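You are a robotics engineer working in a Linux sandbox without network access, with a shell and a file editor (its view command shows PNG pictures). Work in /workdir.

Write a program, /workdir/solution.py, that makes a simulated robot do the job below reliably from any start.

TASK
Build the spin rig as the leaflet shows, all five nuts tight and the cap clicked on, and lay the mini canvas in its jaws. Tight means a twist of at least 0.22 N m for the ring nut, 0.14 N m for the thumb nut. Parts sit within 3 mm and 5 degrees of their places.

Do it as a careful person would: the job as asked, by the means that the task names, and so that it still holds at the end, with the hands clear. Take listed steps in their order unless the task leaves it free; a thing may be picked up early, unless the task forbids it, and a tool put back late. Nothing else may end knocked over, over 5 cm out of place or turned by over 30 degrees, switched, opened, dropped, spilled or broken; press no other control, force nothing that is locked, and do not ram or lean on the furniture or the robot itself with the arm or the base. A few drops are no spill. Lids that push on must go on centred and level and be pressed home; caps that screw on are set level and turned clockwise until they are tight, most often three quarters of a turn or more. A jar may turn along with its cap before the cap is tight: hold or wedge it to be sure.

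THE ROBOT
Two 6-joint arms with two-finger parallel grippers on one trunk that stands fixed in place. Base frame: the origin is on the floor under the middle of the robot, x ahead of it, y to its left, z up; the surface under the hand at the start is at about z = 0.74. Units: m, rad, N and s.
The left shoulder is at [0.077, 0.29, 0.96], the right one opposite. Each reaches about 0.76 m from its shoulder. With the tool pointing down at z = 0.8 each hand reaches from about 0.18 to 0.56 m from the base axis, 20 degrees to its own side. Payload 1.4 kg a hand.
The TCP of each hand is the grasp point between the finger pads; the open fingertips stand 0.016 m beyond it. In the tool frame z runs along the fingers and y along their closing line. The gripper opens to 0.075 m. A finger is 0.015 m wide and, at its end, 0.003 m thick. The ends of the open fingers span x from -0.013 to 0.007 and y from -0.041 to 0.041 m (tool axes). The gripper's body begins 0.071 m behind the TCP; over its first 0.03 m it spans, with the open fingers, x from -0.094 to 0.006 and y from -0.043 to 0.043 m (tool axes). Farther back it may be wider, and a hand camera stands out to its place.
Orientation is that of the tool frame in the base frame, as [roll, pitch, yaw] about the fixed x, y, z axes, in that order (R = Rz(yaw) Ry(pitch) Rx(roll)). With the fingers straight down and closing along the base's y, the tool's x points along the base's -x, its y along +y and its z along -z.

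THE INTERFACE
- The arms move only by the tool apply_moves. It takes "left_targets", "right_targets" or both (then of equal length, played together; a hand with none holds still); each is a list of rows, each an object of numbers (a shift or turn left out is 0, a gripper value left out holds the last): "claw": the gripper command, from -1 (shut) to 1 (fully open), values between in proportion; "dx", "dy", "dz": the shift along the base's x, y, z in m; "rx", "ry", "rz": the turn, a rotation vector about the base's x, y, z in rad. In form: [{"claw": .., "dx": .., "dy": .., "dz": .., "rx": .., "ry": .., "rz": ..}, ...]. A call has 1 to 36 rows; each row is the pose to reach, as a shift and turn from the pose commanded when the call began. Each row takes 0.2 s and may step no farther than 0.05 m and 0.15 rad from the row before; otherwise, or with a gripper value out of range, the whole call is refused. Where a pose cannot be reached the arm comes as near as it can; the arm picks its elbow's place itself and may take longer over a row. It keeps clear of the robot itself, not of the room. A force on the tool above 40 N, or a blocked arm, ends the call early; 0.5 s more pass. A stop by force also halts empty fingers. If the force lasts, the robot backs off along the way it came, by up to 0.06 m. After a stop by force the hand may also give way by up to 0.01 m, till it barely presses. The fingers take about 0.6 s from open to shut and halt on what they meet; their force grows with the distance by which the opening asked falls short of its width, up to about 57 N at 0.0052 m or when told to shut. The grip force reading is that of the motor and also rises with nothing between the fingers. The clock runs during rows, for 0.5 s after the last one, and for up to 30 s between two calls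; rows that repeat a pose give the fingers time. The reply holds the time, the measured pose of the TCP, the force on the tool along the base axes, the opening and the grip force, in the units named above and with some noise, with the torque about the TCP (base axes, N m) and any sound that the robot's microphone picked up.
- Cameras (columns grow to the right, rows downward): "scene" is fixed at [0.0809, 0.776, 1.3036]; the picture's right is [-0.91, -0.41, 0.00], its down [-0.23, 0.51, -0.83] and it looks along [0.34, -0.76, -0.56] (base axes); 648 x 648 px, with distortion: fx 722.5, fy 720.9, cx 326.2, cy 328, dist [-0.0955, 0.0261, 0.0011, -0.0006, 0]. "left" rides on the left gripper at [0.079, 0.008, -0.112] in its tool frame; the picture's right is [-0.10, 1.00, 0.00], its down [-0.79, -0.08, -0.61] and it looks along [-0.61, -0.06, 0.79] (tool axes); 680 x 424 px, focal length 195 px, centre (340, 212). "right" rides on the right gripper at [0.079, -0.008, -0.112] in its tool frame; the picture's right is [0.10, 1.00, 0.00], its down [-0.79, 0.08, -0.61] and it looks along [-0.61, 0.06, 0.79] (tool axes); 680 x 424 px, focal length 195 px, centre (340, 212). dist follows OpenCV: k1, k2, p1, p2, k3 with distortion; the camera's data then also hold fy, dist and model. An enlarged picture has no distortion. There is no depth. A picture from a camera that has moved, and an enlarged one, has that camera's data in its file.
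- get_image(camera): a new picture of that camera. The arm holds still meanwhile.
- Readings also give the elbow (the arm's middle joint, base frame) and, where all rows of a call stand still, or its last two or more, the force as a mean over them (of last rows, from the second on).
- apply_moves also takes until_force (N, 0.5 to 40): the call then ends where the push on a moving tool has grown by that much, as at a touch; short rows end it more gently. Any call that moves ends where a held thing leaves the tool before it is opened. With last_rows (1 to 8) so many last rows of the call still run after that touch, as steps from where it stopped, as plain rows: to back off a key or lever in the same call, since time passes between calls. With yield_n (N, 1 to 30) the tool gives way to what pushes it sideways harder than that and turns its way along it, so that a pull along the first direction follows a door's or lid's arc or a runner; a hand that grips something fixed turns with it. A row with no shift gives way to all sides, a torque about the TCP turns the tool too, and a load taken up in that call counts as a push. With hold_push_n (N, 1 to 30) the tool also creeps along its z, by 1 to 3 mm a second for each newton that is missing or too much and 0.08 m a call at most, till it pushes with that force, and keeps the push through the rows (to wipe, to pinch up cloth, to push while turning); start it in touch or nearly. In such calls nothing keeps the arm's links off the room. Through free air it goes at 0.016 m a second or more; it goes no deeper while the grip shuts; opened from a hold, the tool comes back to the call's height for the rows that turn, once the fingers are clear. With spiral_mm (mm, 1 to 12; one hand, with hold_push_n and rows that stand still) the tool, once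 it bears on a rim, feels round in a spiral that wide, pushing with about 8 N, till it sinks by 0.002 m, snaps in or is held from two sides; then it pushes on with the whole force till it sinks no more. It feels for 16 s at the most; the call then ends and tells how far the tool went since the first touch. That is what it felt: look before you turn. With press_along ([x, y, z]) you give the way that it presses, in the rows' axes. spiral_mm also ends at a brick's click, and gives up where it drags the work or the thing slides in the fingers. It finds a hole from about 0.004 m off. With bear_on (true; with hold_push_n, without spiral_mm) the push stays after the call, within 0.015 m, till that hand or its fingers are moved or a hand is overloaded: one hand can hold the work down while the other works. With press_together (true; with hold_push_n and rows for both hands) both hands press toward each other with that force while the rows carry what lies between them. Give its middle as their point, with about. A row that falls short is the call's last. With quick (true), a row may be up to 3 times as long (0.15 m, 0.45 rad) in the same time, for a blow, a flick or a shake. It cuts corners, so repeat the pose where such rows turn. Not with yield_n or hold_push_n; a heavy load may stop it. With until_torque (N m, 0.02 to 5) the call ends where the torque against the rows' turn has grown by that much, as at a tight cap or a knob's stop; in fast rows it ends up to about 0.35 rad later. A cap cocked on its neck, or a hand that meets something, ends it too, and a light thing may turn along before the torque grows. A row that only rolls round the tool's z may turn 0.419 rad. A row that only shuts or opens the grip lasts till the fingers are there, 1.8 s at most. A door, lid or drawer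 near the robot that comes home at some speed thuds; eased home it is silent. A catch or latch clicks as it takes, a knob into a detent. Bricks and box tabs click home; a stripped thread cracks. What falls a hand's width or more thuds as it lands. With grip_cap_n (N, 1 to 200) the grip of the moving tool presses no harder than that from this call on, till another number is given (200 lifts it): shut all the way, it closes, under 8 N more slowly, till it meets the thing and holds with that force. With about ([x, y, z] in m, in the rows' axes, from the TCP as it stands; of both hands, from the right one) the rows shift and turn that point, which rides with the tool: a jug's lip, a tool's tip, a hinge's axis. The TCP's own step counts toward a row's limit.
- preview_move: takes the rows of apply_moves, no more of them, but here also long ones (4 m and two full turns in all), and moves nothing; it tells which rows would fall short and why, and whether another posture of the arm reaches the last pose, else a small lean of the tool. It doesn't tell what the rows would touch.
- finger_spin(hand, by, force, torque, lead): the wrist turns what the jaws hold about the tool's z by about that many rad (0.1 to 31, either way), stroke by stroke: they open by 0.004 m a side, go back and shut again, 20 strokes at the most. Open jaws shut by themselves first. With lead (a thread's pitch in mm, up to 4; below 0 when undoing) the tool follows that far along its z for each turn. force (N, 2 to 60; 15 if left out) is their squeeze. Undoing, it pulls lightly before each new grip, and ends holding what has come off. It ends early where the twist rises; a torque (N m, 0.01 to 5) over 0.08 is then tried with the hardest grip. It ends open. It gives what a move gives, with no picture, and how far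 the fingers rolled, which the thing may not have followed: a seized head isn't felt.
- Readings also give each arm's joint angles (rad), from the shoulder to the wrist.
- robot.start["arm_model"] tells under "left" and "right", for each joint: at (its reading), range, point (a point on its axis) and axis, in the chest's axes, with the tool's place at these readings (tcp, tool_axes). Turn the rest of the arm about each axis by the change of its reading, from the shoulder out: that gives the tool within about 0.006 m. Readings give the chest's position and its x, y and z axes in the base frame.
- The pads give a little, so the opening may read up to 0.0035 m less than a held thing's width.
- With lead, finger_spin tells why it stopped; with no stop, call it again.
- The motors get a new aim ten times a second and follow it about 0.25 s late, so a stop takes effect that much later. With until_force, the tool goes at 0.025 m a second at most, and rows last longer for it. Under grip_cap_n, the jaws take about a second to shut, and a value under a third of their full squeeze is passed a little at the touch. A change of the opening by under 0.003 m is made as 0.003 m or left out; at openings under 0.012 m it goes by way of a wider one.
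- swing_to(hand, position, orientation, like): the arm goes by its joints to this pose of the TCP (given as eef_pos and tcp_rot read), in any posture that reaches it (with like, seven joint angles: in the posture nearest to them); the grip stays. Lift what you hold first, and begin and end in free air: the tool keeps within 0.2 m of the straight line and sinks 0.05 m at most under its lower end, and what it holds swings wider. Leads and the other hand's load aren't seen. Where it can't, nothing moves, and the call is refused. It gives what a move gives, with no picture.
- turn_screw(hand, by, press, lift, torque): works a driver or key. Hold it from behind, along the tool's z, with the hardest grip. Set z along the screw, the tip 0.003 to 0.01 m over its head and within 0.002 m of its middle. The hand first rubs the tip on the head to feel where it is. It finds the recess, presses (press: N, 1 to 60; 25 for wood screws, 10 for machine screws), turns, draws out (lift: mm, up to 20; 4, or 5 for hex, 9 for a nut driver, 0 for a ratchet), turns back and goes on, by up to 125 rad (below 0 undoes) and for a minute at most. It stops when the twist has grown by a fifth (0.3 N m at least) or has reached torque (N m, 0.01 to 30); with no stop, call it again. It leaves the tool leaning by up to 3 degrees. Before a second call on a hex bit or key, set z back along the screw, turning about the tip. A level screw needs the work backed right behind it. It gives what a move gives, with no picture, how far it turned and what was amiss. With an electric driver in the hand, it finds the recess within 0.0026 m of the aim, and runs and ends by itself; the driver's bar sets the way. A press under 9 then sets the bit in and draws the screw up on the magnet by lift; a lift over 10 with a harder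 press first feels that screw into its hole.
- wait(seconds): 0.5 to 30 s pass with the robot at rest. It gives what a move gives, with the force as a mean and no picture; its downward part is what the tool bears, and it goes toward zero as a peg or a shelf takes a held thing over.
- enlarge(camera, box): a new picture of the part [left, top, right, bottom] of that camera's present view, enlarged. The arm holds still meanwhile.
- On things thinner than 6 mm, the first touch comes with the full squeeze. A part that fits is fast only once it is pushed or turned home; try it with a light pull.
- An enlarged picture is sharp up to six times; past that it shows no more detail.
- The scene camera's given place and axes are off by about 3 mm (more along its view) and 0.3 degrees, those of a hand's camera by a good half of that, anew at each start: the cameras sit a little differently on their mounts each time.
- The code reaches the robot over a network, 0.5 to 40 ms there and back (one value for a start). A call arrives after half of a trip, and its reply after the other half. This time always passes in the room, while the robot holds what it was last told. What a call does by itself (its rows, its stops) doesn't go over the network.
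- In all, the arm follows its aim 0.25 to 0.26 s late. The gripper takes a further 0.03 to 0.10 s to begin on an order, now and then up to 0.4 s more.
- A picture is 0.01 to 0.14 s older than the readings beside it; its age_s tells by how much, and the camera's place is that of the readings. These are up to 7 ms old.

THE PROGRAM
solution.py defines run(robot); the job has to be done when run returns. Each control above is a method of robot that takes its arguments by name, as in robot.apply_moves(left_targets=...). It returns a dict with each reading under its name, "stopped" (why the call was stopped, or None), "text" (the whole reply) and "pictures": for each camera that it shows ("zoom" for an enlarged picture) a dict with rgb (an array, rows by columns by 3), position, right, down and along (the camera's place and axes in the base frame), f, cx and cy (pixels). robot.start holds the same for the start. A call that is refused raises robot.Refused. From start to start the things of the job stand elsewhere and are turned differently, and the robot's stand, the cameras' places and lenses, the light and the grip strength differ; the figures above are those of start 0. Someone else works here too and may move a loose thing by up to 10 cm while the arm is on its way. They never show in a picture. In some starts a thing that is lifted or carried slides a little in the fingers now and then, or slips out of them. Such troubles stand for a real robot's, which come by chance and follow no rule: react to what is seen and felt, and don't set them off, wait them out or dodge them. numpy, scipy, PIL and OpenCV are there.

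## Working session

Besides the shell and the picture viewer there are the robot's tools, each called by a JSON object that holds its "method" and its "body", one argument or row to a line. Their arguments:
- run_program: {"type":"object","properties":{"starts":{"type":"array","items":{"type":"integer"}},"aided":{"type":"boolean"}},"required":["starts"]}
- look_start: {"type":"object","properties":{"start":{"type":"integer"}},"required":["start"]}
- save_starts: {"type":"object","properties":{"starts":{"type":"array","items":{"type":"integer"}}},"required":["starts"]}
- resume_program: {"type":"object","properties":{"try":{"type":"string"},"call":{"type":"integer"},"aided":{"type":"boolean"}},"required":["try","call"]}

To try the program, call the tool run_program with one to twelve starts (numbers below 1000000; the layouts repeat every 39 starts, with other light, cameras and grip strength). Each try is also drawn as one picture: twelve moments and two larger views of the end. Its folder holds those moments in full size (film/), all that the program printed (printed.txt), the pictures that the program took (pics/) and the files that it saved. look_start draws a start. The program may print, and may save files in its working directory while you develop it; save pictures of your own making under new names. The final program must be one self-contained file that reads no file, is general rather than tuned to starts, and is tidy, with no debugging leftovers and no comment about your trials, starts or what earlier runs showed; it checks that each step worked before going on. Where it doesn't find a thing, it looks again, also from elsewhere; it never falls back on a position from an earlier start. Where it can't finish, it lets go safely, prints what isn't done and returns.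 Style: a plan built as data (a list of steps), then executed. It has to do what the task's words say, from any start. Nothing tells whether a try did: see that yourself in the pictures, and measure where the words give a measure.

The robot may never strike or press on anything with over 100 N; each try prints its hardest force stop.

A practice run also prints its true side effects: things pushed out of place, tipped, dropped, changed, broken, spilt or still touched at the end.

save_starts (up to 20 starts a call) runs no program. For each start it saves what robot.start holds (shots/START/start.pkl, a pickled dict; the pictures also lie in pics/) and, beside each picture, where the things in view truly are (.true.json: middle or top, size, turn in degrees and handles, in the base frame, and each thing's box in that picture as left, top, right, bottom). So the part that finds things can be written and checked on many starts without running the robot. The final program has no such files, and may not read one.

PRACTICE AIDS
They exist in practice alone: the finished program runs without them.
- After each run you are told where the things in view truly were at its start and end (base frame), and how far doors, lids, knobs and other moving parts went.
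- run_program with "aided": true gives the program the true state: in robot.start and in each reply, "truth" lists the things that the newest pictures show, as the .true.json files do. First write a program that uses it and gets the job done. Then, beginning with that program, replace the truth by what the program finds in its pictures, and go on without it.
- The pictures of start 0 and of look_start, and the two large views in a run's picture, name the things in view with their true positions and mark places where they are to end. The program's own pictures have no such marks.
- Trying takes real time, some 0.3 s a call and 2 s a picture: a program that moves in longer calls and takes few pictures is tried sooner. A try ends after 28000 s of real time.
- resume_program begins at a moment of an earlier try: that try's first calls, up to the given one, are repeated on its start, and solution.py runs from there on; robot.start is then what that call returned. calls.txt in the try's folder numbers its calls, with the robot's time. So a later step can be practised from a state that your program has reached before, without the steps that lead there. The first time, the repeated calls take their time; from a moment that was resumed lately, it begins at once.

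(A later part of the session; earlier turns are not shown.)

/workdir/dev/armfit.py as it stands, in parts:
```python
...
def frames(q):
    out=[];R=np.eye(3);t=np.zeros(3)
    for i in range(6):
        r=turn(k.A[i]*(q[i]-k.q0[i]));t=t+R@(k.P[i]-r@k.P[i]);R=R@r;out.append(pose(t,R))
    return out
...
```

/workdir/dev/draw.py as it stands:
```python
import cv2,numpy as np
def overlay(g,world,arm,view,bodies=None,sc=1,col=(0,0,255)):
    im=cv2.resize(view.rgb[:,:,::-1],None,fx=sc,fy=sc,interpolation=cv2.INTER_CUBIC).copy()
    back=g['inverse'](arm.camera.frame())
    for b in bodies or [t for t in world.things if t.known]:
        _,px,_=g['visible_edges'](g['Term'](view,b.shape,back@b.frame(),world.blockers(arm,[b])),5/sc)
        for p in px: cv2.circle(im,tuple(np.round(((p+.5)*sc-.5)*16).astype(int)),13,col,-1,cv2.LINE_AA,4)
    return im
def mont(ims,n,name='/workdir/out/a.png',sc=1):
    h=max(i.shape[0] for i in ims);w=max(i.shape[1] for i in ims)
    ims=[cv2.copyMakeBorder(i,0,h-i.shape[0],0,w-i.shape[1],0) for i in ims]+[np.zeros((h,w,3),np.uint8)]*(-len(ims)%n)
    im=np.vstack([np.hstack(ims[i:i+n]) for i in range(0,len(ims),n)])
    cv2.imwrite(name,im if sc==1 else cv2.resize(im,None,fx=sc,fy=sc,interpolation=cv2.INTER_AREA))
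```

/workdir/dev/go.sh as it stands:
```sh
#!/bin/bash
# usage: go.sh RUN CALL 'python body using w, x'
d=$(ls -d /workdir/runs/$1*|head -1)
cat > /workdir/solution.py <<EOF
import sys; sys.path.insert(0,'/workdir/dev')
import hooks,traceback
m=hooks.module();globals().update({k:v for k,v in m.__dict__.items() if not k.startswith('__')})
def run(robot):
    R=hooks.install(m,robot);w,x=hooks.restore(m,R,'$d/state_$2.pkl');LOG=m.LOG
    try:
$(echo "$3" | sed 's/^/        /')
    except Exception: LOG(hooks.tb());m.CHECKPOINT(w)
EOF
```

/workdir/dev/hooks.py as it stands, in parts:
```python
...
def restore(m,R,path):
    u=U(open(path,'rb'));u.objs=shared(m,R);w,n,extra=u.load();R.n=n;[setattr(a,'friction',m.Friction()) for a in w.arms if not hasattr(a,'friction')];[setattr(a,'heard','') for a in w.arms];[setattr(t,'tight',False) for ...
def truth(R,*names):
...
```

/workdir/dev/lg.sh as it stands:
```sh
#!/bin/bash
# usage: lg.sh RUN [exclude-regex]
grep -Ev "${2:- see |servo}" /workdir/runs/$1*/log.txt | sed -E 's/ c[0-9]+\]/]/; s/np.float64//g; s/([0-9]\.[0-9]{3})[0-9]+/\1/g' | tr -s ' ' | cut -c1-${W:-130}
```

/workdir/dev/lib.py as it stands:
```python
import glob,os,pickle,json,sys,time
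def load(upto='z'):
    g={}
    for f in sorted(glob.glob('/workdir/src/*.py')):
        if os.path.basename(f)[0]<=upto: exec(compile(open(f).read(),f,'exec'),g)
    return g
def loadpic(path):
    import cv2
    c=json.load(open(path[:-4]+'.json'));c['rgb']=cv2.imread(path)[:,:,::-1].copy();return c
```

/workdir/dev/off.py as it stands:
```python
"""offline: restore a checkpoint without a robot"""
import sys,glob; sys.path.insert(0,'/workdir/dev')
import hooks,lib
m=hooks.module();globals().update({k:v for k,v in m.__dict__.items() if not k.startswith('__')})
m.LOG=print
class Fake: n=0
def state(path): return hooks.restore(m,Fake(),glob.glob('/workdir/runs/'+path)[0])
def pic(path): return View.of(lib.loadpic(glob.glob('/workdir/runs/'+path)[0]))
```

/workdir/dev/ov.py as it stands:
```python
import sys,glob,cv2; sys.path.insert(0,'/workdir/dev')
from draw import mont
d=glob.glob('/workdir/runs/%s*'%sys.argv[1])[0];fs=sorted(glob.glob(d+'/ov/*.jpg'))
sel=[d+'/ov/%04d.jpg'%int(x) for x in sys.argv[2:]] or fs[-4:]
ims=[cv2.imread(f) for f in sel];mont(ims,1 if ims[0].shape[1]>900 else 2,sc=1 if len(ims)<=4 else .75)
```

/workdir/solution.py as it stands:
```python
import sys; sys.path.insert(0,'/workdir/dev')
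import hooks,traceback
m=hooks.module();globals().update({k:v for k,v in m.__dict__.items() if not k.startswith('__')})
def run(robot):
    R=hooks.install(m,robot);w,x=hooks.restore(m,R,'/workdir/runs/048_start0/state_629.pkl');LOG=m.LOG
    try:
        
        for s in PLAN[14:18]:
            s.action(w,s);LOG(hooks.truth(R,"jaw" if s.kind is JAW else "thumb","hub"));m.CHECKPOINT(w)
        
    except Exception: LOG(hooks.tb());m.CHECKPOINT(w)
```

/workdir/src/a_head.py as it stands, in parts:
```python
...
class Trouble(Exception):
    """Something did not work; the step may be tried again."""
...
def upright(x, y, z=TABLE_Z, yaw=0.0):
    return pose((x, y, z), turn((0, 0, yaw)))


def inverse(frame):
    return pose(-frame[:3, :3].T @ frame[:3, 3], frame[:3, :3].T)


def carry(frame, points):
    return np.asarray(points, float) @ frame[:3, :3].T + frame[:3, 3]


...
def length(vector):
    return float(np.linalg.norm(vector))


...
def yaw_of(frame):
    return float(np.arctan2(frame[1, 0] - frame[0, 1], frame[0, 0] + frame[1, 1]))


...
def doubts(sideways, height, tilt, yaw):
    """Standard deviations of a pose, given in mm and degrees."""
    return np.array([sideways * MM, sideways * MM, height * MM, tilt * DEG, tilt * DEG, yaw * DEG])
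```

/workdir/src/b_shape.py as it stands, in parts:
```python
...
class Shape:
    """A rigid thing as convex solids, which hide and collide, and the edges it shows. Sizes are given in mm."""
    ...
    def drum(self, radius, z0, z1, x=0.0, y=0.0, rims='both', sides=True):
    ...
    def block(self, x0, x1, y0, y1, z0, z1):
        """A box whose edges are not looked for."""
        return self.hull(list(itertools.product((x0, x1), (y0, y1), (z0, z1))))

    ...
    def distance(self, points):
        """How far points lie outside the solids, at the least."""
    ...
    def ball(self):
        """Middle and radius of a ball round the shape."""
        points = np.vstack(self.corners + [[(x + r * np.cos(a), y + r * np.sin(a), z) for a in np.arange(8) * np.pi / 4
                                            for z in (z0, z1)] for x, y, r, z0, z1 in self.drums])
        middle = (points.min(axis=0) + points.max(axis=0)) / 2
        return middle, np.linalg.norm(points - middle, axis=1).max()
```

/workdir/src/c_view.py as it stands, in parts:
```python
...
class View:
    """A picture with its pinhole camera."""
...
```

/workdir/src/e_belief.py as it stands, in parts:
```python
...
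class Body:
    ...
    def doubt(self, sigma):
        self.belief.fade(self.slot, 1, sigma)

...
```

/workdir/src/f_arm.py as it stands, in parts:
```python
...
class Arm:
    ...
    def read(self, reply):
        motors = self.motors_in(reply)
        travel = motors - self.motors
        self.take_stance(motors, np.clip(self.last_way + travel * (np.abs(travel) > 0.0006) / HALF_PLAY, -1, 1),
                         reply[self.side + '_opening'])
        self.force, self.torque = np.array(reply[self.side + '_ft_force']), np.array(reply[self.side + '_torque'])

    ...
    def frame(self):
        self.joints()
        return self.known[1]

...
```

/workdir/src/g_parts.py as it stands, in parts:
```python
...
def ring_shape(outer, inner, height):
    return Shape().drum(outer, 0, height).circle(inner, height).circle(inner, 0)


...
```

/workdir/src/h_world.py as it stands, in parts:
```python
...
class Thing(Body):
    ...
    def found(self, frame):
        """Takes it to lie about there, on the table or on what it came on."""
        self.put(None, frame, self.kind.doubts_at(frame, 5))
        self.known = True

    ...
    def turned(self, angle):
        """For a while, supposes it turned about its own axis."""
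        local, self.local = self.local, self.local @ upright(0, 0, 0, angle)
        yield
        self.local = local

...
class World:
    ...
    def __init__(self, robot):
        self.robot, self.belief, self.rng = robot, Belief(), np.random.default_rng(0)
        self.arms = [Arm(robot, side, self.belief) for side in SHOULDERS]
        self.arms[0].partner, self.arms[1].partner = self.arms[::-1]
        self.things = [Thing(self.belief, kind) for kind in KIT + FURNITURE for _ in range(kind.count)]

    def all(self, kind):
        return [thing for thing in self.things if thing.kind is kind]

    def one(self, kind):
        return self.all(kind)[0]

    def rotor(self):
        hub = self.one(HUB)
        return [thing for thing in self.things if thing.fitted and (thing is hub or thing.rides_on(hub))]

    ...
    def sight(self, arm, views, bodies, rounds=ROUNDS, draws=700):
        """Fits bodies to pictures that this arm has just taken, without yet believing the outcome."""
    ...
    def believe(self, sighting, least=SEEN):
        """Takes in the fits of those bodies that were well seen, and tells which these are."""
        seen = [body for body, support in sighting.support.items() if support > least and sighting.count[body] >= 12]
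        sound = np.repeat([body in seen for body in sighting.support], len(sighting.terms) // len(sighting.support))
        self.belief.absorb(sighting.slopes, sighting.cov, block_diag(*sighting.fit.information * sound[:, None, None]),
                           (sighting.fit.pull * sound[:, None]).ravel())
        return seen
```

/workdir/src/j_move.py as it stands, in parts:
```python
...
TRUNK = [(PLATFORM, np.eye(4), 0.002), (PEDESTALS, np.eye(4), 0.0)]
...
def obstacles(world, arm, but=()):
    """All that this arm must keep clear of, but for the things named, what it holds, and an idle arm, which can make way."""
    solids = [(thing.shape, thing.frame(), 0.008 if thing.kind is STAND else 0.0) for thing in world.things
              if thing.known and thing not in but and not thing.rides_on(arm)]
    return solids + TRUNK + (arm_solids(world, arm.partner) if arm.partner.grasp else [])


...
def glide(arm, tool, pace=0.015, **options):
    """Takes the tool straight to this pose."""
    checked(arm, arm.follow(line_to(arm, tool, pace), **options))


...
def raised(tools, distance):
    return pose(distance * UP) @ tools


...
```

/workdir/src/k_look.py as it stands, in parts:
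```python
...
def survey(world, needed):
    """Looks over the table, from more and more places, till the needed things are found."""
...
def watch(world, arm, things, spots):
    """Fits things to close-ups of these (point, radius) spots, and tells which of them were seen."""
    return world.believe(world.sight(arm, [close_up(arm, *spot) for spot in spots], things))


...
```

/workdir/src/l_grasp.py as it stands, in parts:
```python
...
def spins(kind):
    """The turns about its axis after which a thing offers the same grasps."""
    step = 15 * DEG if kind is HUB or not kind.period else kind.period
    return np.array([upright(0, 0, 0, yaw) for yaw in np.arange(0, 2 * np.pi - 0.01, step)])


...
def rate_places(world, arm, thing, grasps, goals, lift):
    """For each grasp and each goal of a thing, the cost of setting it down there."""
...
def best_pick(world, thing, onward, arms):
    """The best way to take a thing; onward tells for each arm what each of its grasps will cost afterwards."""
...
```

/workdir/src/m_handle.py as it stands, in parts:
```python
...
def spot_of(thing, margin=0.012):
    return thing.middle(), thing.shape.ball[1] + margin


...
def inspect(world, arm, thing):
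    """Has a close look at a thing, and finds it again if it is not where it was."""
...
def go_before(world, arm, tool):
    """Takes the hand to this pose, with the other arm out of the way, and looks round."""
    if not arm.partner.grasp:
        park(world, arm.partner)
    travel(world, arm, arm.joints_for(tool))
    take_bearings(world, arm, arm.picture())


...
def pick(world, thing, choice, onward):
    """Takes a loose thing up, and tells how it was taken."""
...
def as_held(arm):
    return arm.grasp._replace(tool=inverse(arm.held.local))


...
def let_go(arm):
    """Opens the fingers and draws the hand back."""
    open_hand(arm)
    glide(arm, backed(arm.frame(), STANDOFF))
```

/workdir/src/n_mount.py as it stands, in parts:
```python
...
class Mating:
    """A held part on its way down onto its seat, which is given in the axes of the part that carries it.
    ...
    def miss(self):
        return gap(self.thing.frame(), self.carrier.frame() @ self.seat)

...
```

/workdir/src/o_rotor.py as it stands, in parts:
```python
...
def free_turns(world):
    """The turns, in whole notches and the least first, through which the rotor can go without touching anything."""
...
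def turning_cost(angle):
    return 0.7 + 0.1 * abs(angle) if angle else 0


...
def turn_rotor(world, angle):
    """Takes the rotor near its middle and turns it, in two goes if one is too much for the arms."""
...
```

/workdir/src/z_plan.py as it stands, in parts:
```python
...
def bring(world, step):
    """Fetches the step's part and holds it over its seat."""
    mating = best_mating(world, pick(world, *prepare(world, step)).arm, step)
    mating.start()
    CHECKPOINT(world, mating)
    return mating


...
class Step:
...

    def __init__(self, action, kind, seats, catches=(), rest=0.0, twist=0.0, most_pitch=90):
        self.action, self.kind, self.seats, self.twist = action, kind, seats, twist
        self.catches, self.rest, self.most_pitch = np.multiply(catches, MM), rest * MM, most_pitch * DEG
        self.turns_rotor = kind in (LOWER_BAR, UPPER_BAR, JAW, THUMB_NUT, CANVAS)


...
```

```bash
cd /workdir && python - <<'E'
p='src/h_world.py';s=open(p).read()
s=s.replace("""for _ in range(kind.count)]

    def all""","""for _ in range(kind.count)]
        self.spared = []

    @contextmanager
    def sparing(self, shape, frame):
        \"\"\"For a while, supposes this room to be taken.\"\"\"
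        self.spared.append((shape, frame, 0.0))
        yield
        self.spared.pop()

    def all""")
open(p,'w').write(s)
p='src/j_move.py';s=open(p).read()
s=s.replace("return solids + TRUNK + (arm_solids","return solids + TRUNK + world.spared + (arm_solids")
open(p,'w').write(s)
p='dev/hooks.py';s=open(p).read()
s=s.replace("R.n=n;[setattr","R.n=n;w.spared=[];[setattr")
open(p,'w').write(s)
E
cat > src/p_fetch.py <<'E'
# ---------------------------------------------------------------- getting a part into the right hand

STAGING_COST = 1.5
ROTOR_DISC = Shape().drum(130, 52, 106)
ROTOR_CROSS = Shape().block(-130, 130, -17, 17, 52, 106).block(-17, 17, -130, 130, 52, 106)
Seat = namedtuple('Seat', 'carrier frames')
Seat.__doc__ = 'A place on the rig: the kind of part that carries it, and the poses that fill it, in the axes of that part.'
Errand = namedtuple('Errand', 'cost thing choice onward angle spots', defaults=[None, None, None, 0.0, None])
Errand.__doc__ = 'How to take a thing after turning the rotor by angle; spots are places to set it down on first, and their costs.'
NO_WAY = Errand(np.inf)


def open_seats(world, step):
    taken = [thing.frame()[:3, 3] for thing in world.all(step.kind) if thing.fitted]
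    return [seat for seat in step.seats
            if all(length(carry(world.one(seat.carrier).frame(), seat.frames[0, :3, 3]) - place) > 0.012 for place in taken)]


def rate_seats(world, arm, thing, step, grasps):
    """For each grasp, open seat and pose on it, the cost of fitting the thing so."""
    goals = np.array([world.one(seat.carrier).frame() @ seat.frames for seat in open_seats(world, step)])
    return rate_places(world, arm, thing, grasps, raised(goals, step.rest), step.catches[0] + ABOVE_ENTRY)


def rate_fitting(world, thing, step, angle):
    """For each arm and grasp, the least cost of fitting the thing with the rotor turned so."""
    with world.one(HUB).turned(angle):
        return {arm: rate_seats(world, arm, thing, step, GRASPS[thing.kind]).min(axis=(1, 2)) for arm in world.arms}


def errand_for(world, thing, onward, angle=0.0, spots=None):
    with world.one(HUB).turned(angle):
        choice = best_pick(world, thing, onward, world.arms)
    return Errand(choice.cost + turning_cost(angle), thing, choice, onward, angle, spots) if choice else NO_WAY


def cheapest(errands, enough):
    """The first of the errands that costs no more than enough, else the cheapest."""
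    best = NO_WAY
    for errand in errands:
        best = errand if errand.cost < best.cost else best
        if best.cost <= enough:
            break
    return best


def free_spots(world, thing, count):
    """Poses on the table with room round them, as near as may be to where both arms work well."""
    spots = np.array([(x, y, TABLE_Z + 0.004) for x in np.arange(0.23, 0.5, 0.015) for y in np.arange(-0.48, 0.49, 0.015)])
    radius = thing.shape.ball[1] if thing.shape.ball[1] < 0.07 else 0.04
    clear = np.linalg.norm(spots[:, :2] - world.one(BASE).frame()[:2, 3], axis=1) - 0.13
    for other in world.things:
        if other.known and other is not thing and not other.fitted:
            level = spots + (other.frame()[2, 3] - TABLE_Z) * UP
            clear = np.minimum(clear, other.shape.distance(carry(inverse(other.frame()), level)))
    reaches = np.linalg.norm(spots[:, None, :2] - np.array(list(SHOULDERS.values()))[:, :2], axis=2)
    costs = reaches.max(axis=1) - 3 * np.minimum(clear - radius, 0.04) + 0.5 * np.abs(spots[:, 0] - 0.33)
    costs[clear < radius + 0.015] = np.inf
    chosen = []
    while len(chosen) < count and (costs.min() < np.inf or not chosen):
        chosen.append(spots[costs.argmin()])
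        costs[np.linalg.norm(spots - chosen[-1], axis=1) < 0.07] = np.inf
    return np.array([[upright(x, y, TABLE_Z, yaw) for yaw in np.arange(12) * 2 * NOTCH] for x, y, _ in chosen])


def stagings(world, thing, onward, turns):
    """Errands that take a thing to a place from which it can go on, whichever way the rotor stands."""
    grasps, spots = GRASPS[thing.kind], free_spots(world, thing, 8)
    with world.sparing(ROTOR_DISC, world.one(BASE).frame()):
        holding = {arm: rate_places(world, arm, thing, grasps, spots, STANDOFF) for arm in world.arms}
    own = np.array([grasp.cost for grasp in grasps])
    after = np.min([(holding[arm] + (onward[arm] + own)[:, None, None]).min(axis=0) for arm in world.arms], axis=0)
    if len(spins(thing.kind)) > 4:
        after[:] = after.min(axis=1, keepdims=True)
    totals = {arm: (holding[arm] + after).min(axis=(1, 2)) + STAGING_COST for arm in world.arms}
    return (errand_for(world, thing, totals, angle, (spots, after)) for angle in turns)


def set_down(world, arm, spots, extra=0.0):
    """Sets the held thing on the table, in the best of these poses."""
    thing = arm.held
    costs = rate_places(world, arm, thing, [as_held(arm)], spots, STANDOFF)[0] + extra
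    if costs.min() == np.inf:
        raise Trouble('there is no place to set the %s down' % thing.kind.name)
    goal = spots[np.unravel_index(costs.argmin(), costs.shape)]
    LOG('set down', goal[:3, 3] * 1000, costs.min())

    def tool(height):
        return raised(goal, height) @ inverse(thing.local)
    go_before(world, arm, tool(0.04))
    watch(world, arm, [thing], [spot_of(thing)])
    glide(arm, tool(0.01), 0.008)
    glide(arm, tool(arm.grasp.hover - 0.003), 0.003, free=False)
    place = thing.frame()
    let_go(arm)
    thing.found(upright(*place[:2, 3], TABLE_Z, yaw_of(place)))
    inspect(world, arm, thing)


def carry_out(world, errand):
    return pick(world, errand.thing, errand.choice, errand.onward).arm


def make_room(world, step):
    """Moves those parts of the step's kind aside that the finished rotor would put out of the hands' reach."""
    for thing in world.all(step.kind):
        anyhow, later = {arm: np.zeros(len(GRASPS[thing.kind])) for arm in world.arms}, []
        for yaw in (0, 30, 60):
            with world.sparing(ROTOR_CROSS, world.one(HUB).frame() @ upright(0, 0, -0.046, yaw * DEG)):
                later.append(errand_for(world, thing, anyhow).cost if thing.known else 0)
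        if np.median(later) > BEARABLE_COST:
            errand = cheapest(stagings(world, thing, anyhow, [0.0]), 0)
            LOG('make room', thing.kind.name, later, errand.cost)
            if errand.cost < min(later) + STAGING_COST:
                set_down(world, carry_out(world, errand), *errand.spots)


def loose_things(world, kind):
    """The things of a kind that lie about, as far as they are known."""
    loose = [thing for thing in world.all(kind) if not thing.fitted]
    if not any(thing.known for thing in loose):
        survey(world, loose[:1])
    if not any(thing.known for thing in loose):
        raise Trouble('no %s was found' % kind.name)
    return [thing for thing in loose if thing.known]


def best_errand(world, step):
    """The best way to fetch a part for the step: straight, after a turn of the rotor, or by way of another place."""
    things = loose_things(world, step.kind)
    turns = free_turns(world) if world.one(HUB).fitted else [0.0]
    turns = [angle for angle in turns if abs(angle) < 3.5 * NOTCH or round(angle / NOTCH) % 2 == 0]
    fitting = lru_cache(None)(lambda angle: rate_fitting(world, things[0], step, angle))
    best = cheapest((cheapest([errand_for(world, thing, fitting(angle), angle) for thing in things], 0) for angle in turns), FAIR_COST)
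    LOG('direct', best.cost, best.angle / DEG)
    if best.cost > BEARABLE_COST and step.kind is not CANVAS:
        onward = {arm: np.min([fitting(angle)[arm] + turning_cost(angle) for angle in turns], axis=0) for arm in world.arms}
        staged = (errand for thing in things for errand in stagings(world, thing, onward, turns[:7]))
        best = cheapest(itertools.chain([best], staged), BEARABLE_COST)
        LOG('staged', best.cost, best.angle / DEG)
    return best


def fetch(world, step):
    """Takes a part for the step with a hand that can fit it, and tells that arm."""
    for _ in range(6):
        errand = best_errand(world, step)
        if errand is NO_WAY:
            break
        if errand.angle:
            turn_rotor(world, errand.angle)
        elif errand.spots:
            set_down(world, carry_out(world, errand), *errand.spots)
        else:
            return carry_out(world, errand)
    raise Trouble('the %s cannot be brought to its seat' % step.kind.name)


def best_mating(world, arm, step):
    """Chooses the seat for the held part."""
    seats, costs = open_seats(world, step), rate_seats(world, arm, arm.held, step, [as_held(arm)])[0]
    LOG('place cost', costs.min())
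    if costs.min() == np.inf:
        raise Trouble('the %s cannot be fitted as it is held' % step.kind.name)
    seat, way = np.unravel_index(costs.argmin(), costs.shape)
    return Mating(world, arm, world.one(seats[seat].carrier), seats[seat].frames[way], step.catches)
E
python - <<'E'
p='/workdir/src/z_plan.py';s=open(p).read()
s=s.replace("pick(world, *prepare(world, step)).arm","fetch(world, step)")
s=s.replace("seats, catches=(), rest=0.0, twist=0.0, most_pitch=90","seats=(), catches=(), rest=0.0, twist=0.0")
s=s.replace("""        self.catches, self.rest, self.most_pitch = np.multiply(catches, MM), rest * MM, most_pitch * DEG
        self.turns_rotor = kind in (LOWER_BAR, UPPER_BAR, JAW, THUMB_NUT, CANVAS)
""","""        self.catches, self.rest = np.multiply(catches, MM), rest * MM
""")
open(p,'w').write(s)
E
dev/go.sh 049 700 '
for s in PLAN[16:18]:
    s.action(w,s);LOG(hooks.truth(R,"thumb","hub"));m.CHECKPOINT(w)
'
```

```text
(no output)
```

{"method": "resume_program", "body": {
  "try": "049_start0",
  "call": 700,
  "aided": true
}}

```text
start 0: the program ran to its end; ended at 1049 s after 34 calls; force stops 0; side effects: spin low is still touched; picture: runs/050_start0/film.png
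truly, at the start (base frame, m): round rig base middle [0.348, 0.043, 0.786], turned -86.0 degrees; bearing washer middle [0.2, -0.21, 0.754], turned 88.0 degrees; bearing washer middle [0.182, -0.314, 0.754], turned 91.0 degrees; ball cage middle [0.198, -0.262, 0.755], turned 88.0 degrees; splash sleeve middle [0.475, -0.167, 0.757], turned -113.0 degrees; bronze bush middle [0.322, -0.219, 0.759], turned -28.0 degrees; rig hub middle [0.364, -0.298, 0.76], turned -64.0 degrees; lower cross bar middle [0.298, 0.187, 0.753], turned -5.0 degrees; upper cross bar middle [0.357, 0.268, 0.753], turned 5.0 degrees; wide clamp washer middle [0.194, -0.368, 0.754], turned 88.0 degrees; canvas jaw middle [0.354, -0.099, 0.76], turned -158.0 degrees; canvas jaw middle [0.198, -0.091, 0.76], turned -177.0 degrees; canvas jaw middle [0.498, -0.043, 0.76], turned -104.0 degrees; canvas jaw middle [0.327, -0.42, 0.76], turned 8.0 degrees; mini canvas middle [0.57, 0.267, 0.795], turned -110.0 degrees; ring nut middle [0.478, -0.4, 0.746], turned 48.0 degrees
truly, at the end (base frame, m): round rig base middle [0.348, 0.043, 0.786], turned -86.0 degrees; splash sleeve middle [0.348, 0.044, 0.768], turned -53.0 degrees; rig hub middle [0.348, 0.042, 0.806], turned 76.0 degrees; lower cross bar middle [0.348, 0.042, 0.807], turned -102.0 degrees; upper cross bar middle [0.348, 0.042, 0.807], turned -14.0 degrees; wide clamp washer middle [0.348, 0.042, 0.806], turned 93.0 degrees; canvas jaw middle [0.329, -0.048, 0.824], turned -102.0 degrees; canvas jaw middle [0.366, 0.132, 0.824], turned 78.0 degrees; canvas jaw middle [0.438, 0.02, 0.824], turned -15.0 degrees; canvas jaw middle [0.258, 0.064, 0.824], turned 167.0 degrees; mini canvas middle [0.57, 0.267, 0.795], turned -110.0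 degrees; ring nut middle [0.348, 0.042, 0.814], turned 150.0 degrees; spindle cap middle [0.348, 0.043, 0.832], turned 113.0 degrees; thumb nut middle [0.278, 0.369, 0.745], turned 96.0 degrees; thumb nut middle [0.428, 0.08, 0.75], turned 92.0 degrees; thumb nut middle [0.478, 0.393, 0.745], turned -116.0 degrees
```

```bash
cd /workdir && W=260 dev/lg.sh 050 ' see |servo'
```

```text
[700 0s] direct 0.877 0.0
[700 0s] approach thumb nut left cost 0.88 0
[711 1019s] shut 18.9 of 18.6
[713 1021s] in hand [-1.1 -0.1 -0.1 -0.1 0.3 -0. ]
[713 1021s] place cost 0.333
[717 1026s] miss [-1.1 0.4 25.4 0.4 0.1 -0.1]
[719 1028s] miss [-0. 0.2 15.3 0.2 -0.3 -0. ]
[719 1028s] SAVED 719
[720 1030s] sank 6.9 [ 0.1 -0.1 6.6 -0.2 -0.1 0.1]
[721 1032s] sank 2.5 [ 0.8 -0.3 4.6 -0.2 -0.4 0.1]
[724 1034s] SITS thumb nut False [-0. -0. 4.5 -0. 0. -0. ]
[724 1034s] TRUE rig hub [348. 42. 806.] yaw 76.0 tilt 0; thumb nut [278. 369. 745.] yaw 96.0 tilt 0; thumb nut [173. 10. 745.] yaw -97.0 tilt 0; thumb nut [370. 141. 820.] yaw -39.0 tilt 90
[724 1034s] SAVED 724
[724 1034s] spin 0 2.105 0.0
[733 1048s] SAVED 733
[734 1049s] shut 4.3 of 18.6
[734 1049s] EXC Trouble('the thumb nut is not between the fingers as it should be') @ tighten:81 shut_on:111
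[734 1049s] SAVED 734
```

```bash
cd /workdir && grep ' see ' runs/050*/log.txt | sed -n '5,10p' | cut -c1-150; python dev/ov.py 050 713 717 719 724
```

```text
[713 1021s c5]   see l nut:0.90/87:2.2
[716 1026s c5]   see l bar:0.74/155:0.3 bar:0.74/135:0.2 base:1.00/51:0.4 hub:0.68/22:0.2 jaw:0.89/124:0.2 jaw:0.84/112:0.2 sleeve:0.83/6:0.3 nut:0.93
[717 1026s c5]   see l nut:0.87/60:1.0 jaw:0.86/308:0.4 bar:0.90/138:0.2 base:1.00/27:0.1 bar:1.00/34:0.1
[719 1028s c6]   see l nut:0.88/60:0.8 jaw:0.81/308:0.5 bar:0.98/110:0.5 base:0.96/27:0.5 bar:1.00/29:0.4
[724 1034s c6]   see l nut:0.34/83:1.0 jaw:0.83/279:1.1 bar:0.85/124:0.7 bar:1.00/49:0.7 base:0.93/27:0.8
[727 1042s c9]   see l bar:0.95/169:0.7 bar:0.97/124:0.7 jaw:0.87/141:1.2 base:1.00/46:0.9 canvas:0.88/124:0.6 jaw:0.95/86:0.5 sleeve:0.00/0:0.6 washe
```

View /workdir/out/a.png

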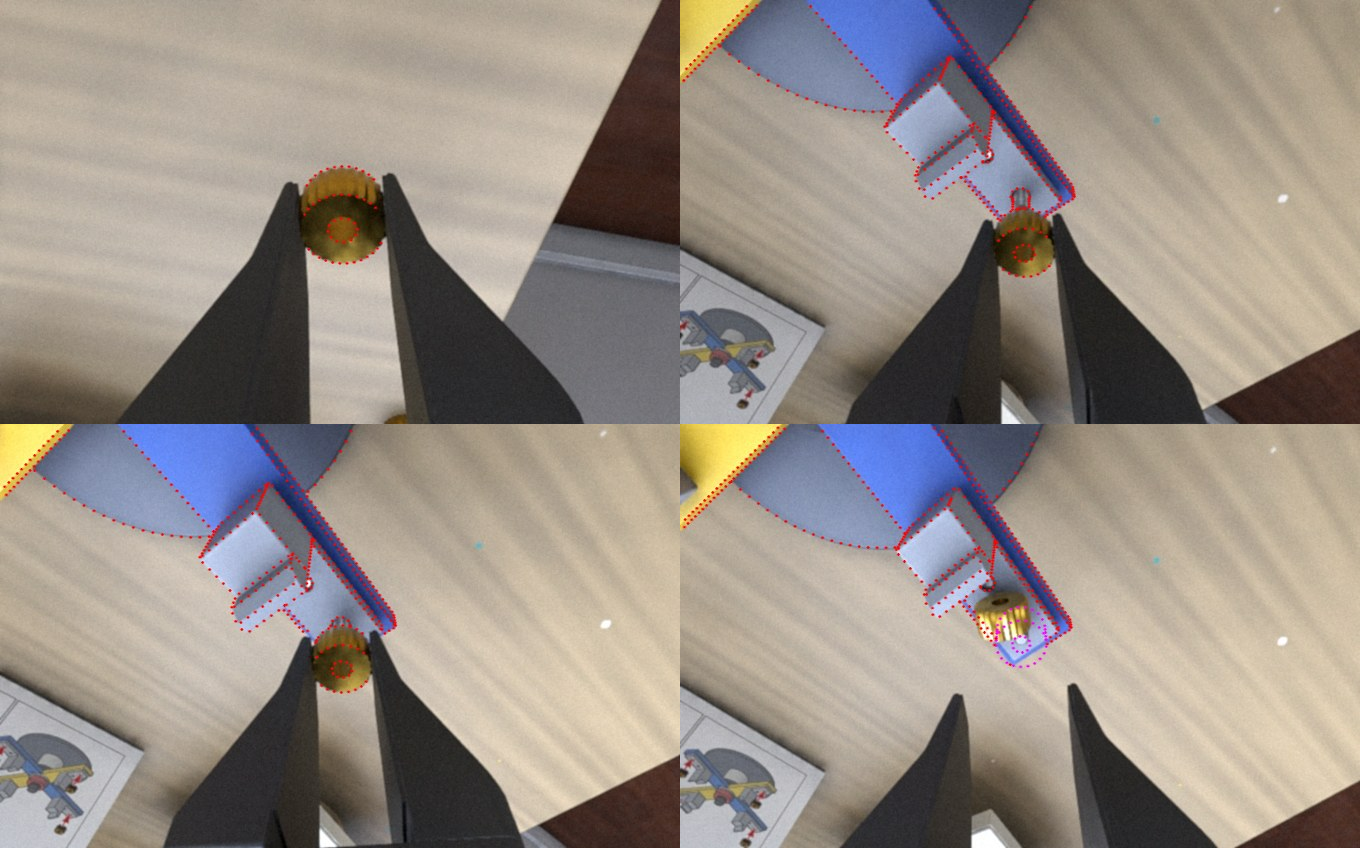

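```bash
cd /workdir && cat >> dev/hooks.py <<'E'
def near(R,p,r=0.05):
    t=R.last.get('truth') or []
    if isinstance(t,dict): t=t['things']
    return 'TRUE '+'; '.join('%s %s y%d t%s'%(x['name'].split()[-1],np.round(np.array(x['centre'])*1000).astype(int),x.get('yaw'),x.get('tilt')) for x in t if np.linalg.norm(x['centre']-p)<r)
E
dev/go.sh 050 719 '
mt=x;a=mt.arm
mt.observe();t=R.last["truth"];t=t["things"] if isinstance(t,dict) else t;LOG([(u["name"],u["size"]) for u in t])
for h in (11,9,7,5,3,1):
    glide(a,mt.tool(h*MM),0.003,free=False);LOG(h,mt.height()*1000,a.force);mt.observe();LOG(hooks.near(R,mt.thing.middle()))
    if h==5: m.CHECKPOINT(w,mt)
for d in (0,2):
    mt.sweep(d);mt.observe();LOG(hooks.near(R,mt.thing.middle()))
    glide(a,mt.tool(mt.height()-0.004),0.003,free=False);mt.observe();LOG(hooks.near(R,mt.thing.middle()))
m.CHECKPOINT(w,mt)
'
```

```text
(no output)
```

{"method": "resume_program", "body": {
  "try": "050_start0",
  "call": 719,
  "aided": true
}}

```text
start 0: the program ran to its end; ended at 1050 s after 21 calls; force stops 0; side effects: spin nut2 is still touched; picture: runs/051_start0/film.png
truly, at the start (base frame, m): round rig base middle [0.348, 0.043, 0.786], turned -86.0 degrees; bearing washer middle [0.2, -0.21, 0.754], turned 88.0 degrees; bearing washer middle [0.182, -0.314, 0.754], turned 91.0 degrees; ball cage middle [0.198, -0.262, 0.755], turned 88.0 degrees; splash sleeve middle [0.475, -0.167, 0.757], turned -113.0 degrees; bronze bush middle [0.322, -0.219, 0.759], turned -28.0 degrees; rig hub middle [0.364, -0.298, 0.76], turned -64.0 degrees; lower cross bar middle [0.298, 0.187, 0.753], turned -5.0 degrees; upper cross bar middle [0.357, 0.268, 0.753], turned 5.0 degrees; wide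 clamp washer middle [0.194, -0.368, 0.754], turned 88.0 degrees; canvas jaw middle [0.354, -0.099, 0.76], turned -158.0 degrees; canvas jaw middle [0.198, -0.091, 0.76], turned -177.0 degrees; canvas jaw middle [0.498, -0.043, 0.76], turned -104.0 degrees; canvas jaw middle [0.327, -0.42, 0.76], turned 8.0 degrees; mini canvas middle [0.57, 0.267, 0.795], turned -110.0 degrees; ring nut middle [0.478, -0.4, 0.746], turned 48.0 degrees
truly, at the end (base frame, m): round rig base middle [0.348, 0.043, 0.786], turned -86.0 degrees; splash sleeve middle [0.348, 0.044, 0.768], turned -54.0 degrees; rig hub middle [0.348, 0.043, 0.806], turned 80.0 degrees; lower cross bar middle [0.348, 0.043, 0.808], turned -99.0 degrees; upper cross bar middle [0.348, 0.043, 0.808], turned -10.0 degrees; wide clamp washer middle [0.348, 0.042, 0.807], turned 96.0 degrees; canvas jaw middle [0.334, -0.047, 0.83], turned -99.0 degrees; canvas jaw middle [0.363, 0.134, 0.819], turned 82.0 degrees; canvas jaw middle [0.44, 0.026, 0.824], turned -12.0 degrees; canvas jaw middle [0.258, 0.06, 0.826], turned 170.0 degrees; mini canvas middle [0.57, 0.267, 0.795], turned -110.0 degrees; ring nut middle [0.348, 0.043, 0.815], turned 153.0 degrees; spindle cap middle [0.348, 0.043, 0.832], turned 114.0 degrees; thumb nut middle [0.278, 0.369, 0.745], turned 96.0 degrees; thumb nut middle [0.366, 0.155, 0.816], turned -62.0 degrees; thumb nut middle [0.478, 0.393, 0.745], turned -116.0 degrees
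```

```bash
cd /workdir && W=460 dev/lg.sh 051 ' see |servo'
```

```text
[720 0s] miss [ 0.1 0.4 15.1 0. -0.3 -0. ]
[720 0s] [('round rig base', [0.16, 0.16, 0.092]), ('splash sleeve', [0.046, 0.046, 0.034]), ('rig hub', [0.058, 0.058, 0.039]), ('lower cross bar', [0.256, 0.03, 0.027]), ('upper cross bar', [0.256, 0.03, 0.027]), ('wide clamp washer', [0.04, 0.04, 0.004]), ('canvas jaw', [0.063, 0.022, 0.04]), ('canvas jaw', [0.063, 0.022, 0.04]), ('canvas jaw', [0.063, 0.022, 0.04]), ('canvas jaw', [0.063, 0.022, 0.04]), ('mini canvas', [0.15, 0.15, 0.016]), ('ring nut'
[721 1030s] 11 10.848 [ 0.3 -0.5 2.6]
[722 1030s] miss [ 0.2 0.5 10.7 0.1 0.1 -0. ]
[722 1030s] TRUE jaw [367 133 824] y79 t0; nut [371 153 828] y-69 t1
[723 1031s] 9 7.874 [ 0.8 -0.4 2.1]
[724 1031s] miss [ 0.4 0.6 7.9 0.2 0.1 -0.3]
[724 1031s] TRUE jaw [367 133 824] y79 t0; nut [370 153 826] y-69 t1
[725 1032s] 7 7.501 [ 4.6 -1.8 -0.7]
[726 1032s] miss [ 0.6 0.7 7.7 0.2 -0. -0.1]
[726 1032s] TRUE jaw [367 133 824] y79 t0; nut [370 153 826] y-68 t1
[727 1034s] 5 6.482 [-0.1 0.5 3.6]
[728 1034s] miss [ 0.7 0.9 7.1 0.6 0. -0.2]
[728 1034s] TRUE jaw [367 133 823] y79 t1; nut [370 153 824] y-68 t1
[728 1034s] SAVED 728
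[729 1036s] 3 4.723 [ 0.2 -0.3 3.1]
[730 1036s] miss [ 1.4 1.2 5.8 0.9 -0.3 0.5]
[730 1036s] TRUE jaw [368 133 821] y79 t2; nut [371 153 822] y-68 t1
[731 1037s] 1 2.761 [-0.6 -0.4 2.9]
[732 1037s] miss [ 1.4 1.7 2.8 -0. -0.1 0.3]
[732 1037s] TRUE jaw [368 133 822] y79 t1; nut [371 153 819] y-68 t1
[733 1042s] swept [-1.6 3.3 1.6 0.3 0.3 0.2]
[734 1042s] miss [ 1.7 2.2 2. 0.2 0.6 -2. ]
[734 1042s] TRUE jaw [364 133 821] y81 t2; nut [368 154 818] y-67 t2
[736 1043s] miss [ 1.6 2. 2.2 0.1 0.1 -1. ]
[736 1043s] TRUE jaw [363 134 821] y81 t2; nut [366 154 817] y-66 t2
[737 1048s] swept [ 1.7 2.8 1.5 0.1 -0.1 -0.2]
[738 1048s] miss [ 1.7 2.3 2.2 0.1 -0.2 -0.2]
[738 1048s] TRUE jaw [364 134 820] y81 t3; nut [366 154 817] y-62 t3
[740 1050s] miss [ 1.9 2.3 1.5 0.4 -0.3 -0.5]
[740 1050s] TRUE jaw [363 134 819] y82 t3; nut [366 155 816] y-62 t3
[740 1050s] SAVED 740
```

```bash
cd /workdir && grep -o "('ring nut.*" runs/051*/log.txt; python - <<'E'
import sys; sys.path.insert(0,'/workdir/dev')
from lay import *
print({t['name']:t['size'] for s in range(20) for t in things(s)})
E
python dev/ov.py 051 724 730 736 740
```

```text
('ring nut', [0.036, 0.036, 0.012]), ('spindle cap', [0.018, 0.018, 0.011]), ('thumb nut', [0.02, 0.02, 0.011]), ('thumb nut', [0.02, 0.02, 0.011]), ('thumb nut', [0.02, 0.02, 0.011])]
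{'round rig base': [0.16, 0.16, 0.092], 'bearing washer': [0.032, 0.032, 0.005], 'ball cage': [0.032, 0.032, 0.006], 'splash sleeve': [0.046, 0.046, 0.034], 'bronze bush': [0.014, 0.014, 0.038], 'rig hub': [0.058, 0.058, 0.039], 'lower cross bar': [0.256, 0.03, 0.027], 'upper cross bar': [0.256, 0.03, 0.027], 'wide clamp washer': [0.04, 0.04, 0.004], 'canvas jaw': [0.063, 0.022, 0.04], 'mini canvas': [0.15, 0.15, 0.016], 'ring nut': [0.036, 0.036, 0.012]}
```

View /workdir/out/a.png

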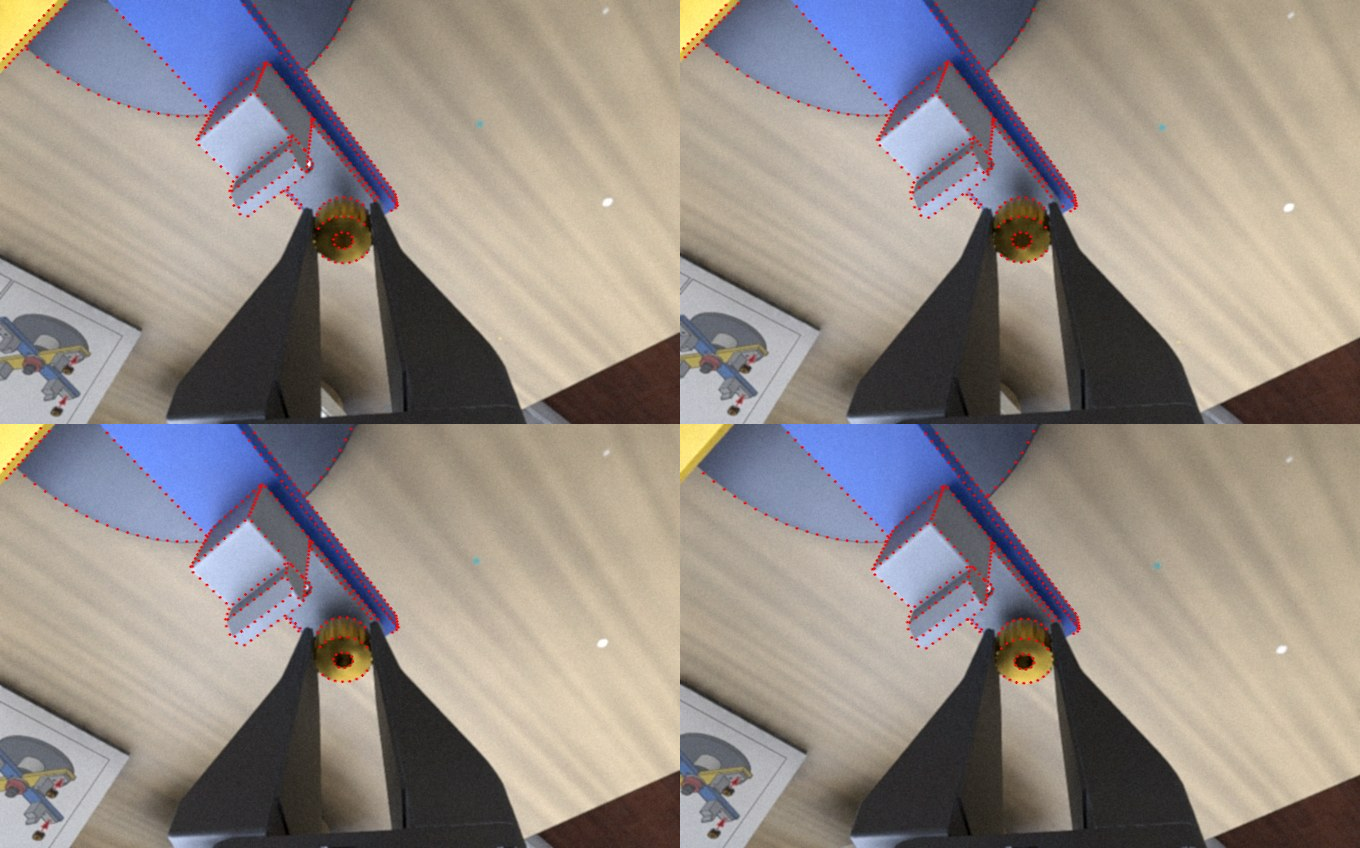

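```bash
cd /workdir && ls runs/051*/pics/*.png | head -4; cat > /tmp/t.py <<'E'
import sys; sys.path.insert(0,'/workdir/dev')
from off import *
import copy
np.set_printoptions(precision=2)
fs=sorted(glob.glob('/workdir/runs/051*/pics/*zoom.png'))
for r,ri in ((9.3,3.25),(9.5,3.25),(9.7,3.25),(9.7,3.5),(9.7,3.1),(9.85,3.25),(10,3.25)):
    w,mt=state('050*/state_719.pkl');a=mt.arm;t=mt.thing
    t.shape=ring_shape(r,ri,11);v=View.of(lib.loadpic(fs[0]))
    for i in range(3):
        t.doubt(doubts(3,3,0,0));sg=w.sight(a,[v],[t],draws=0);w.believe(sg)
    print(r,ri,sg.support[t],mt.miss()[:3]*1000,gap(t.local,inverse(a.grasp.tool))[:3]*1000)
im=v.rgb[170:290,290:410,::-1];cv2.imwrite('out/a.png',cv2.resize(im,None,fx=5,fy=5,interpolation=cv2.INTER_CUBIC))
E
python /tmp/t.py
```

```text
runs/051_start0/pics/785_zoom.png
runs/051_start0/pics/786_zoom.png
runs/051_start0/pics/788_zoom.png
runs/051_start0/pics/790_zoom.png
9.3 3.25 0.9661016949152542 [ 0.02  0.24 15.9 ] [-1.65 -0.07  0.05]
9.5 3.25 0.9649122807017544 [ 1.09  1.23 13.81] [-3.08 -0.21  2.16]
9.7 3.25 0.9298245614035088 [ 2.15  2.24 11.67] [-4.52 -0.33  4.31]
9.7 3.5 0.9482758620689655 [ 2.25  2.26 11.53] [-4.6  -0.39  4.45]
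9.7 3.1 0.9107142857142857 [ 2.15  2.24 11.67] [-4.52 -0.33  4.31]
9.85 3.25 0.9298245614035088 [ 2.97  3.   10.06] [-5.62 -0.43  5.93]
10 3.25 0.8771929824561403 [3.77 3.74 8.48] [-6.69 -0.54  7.51]
```

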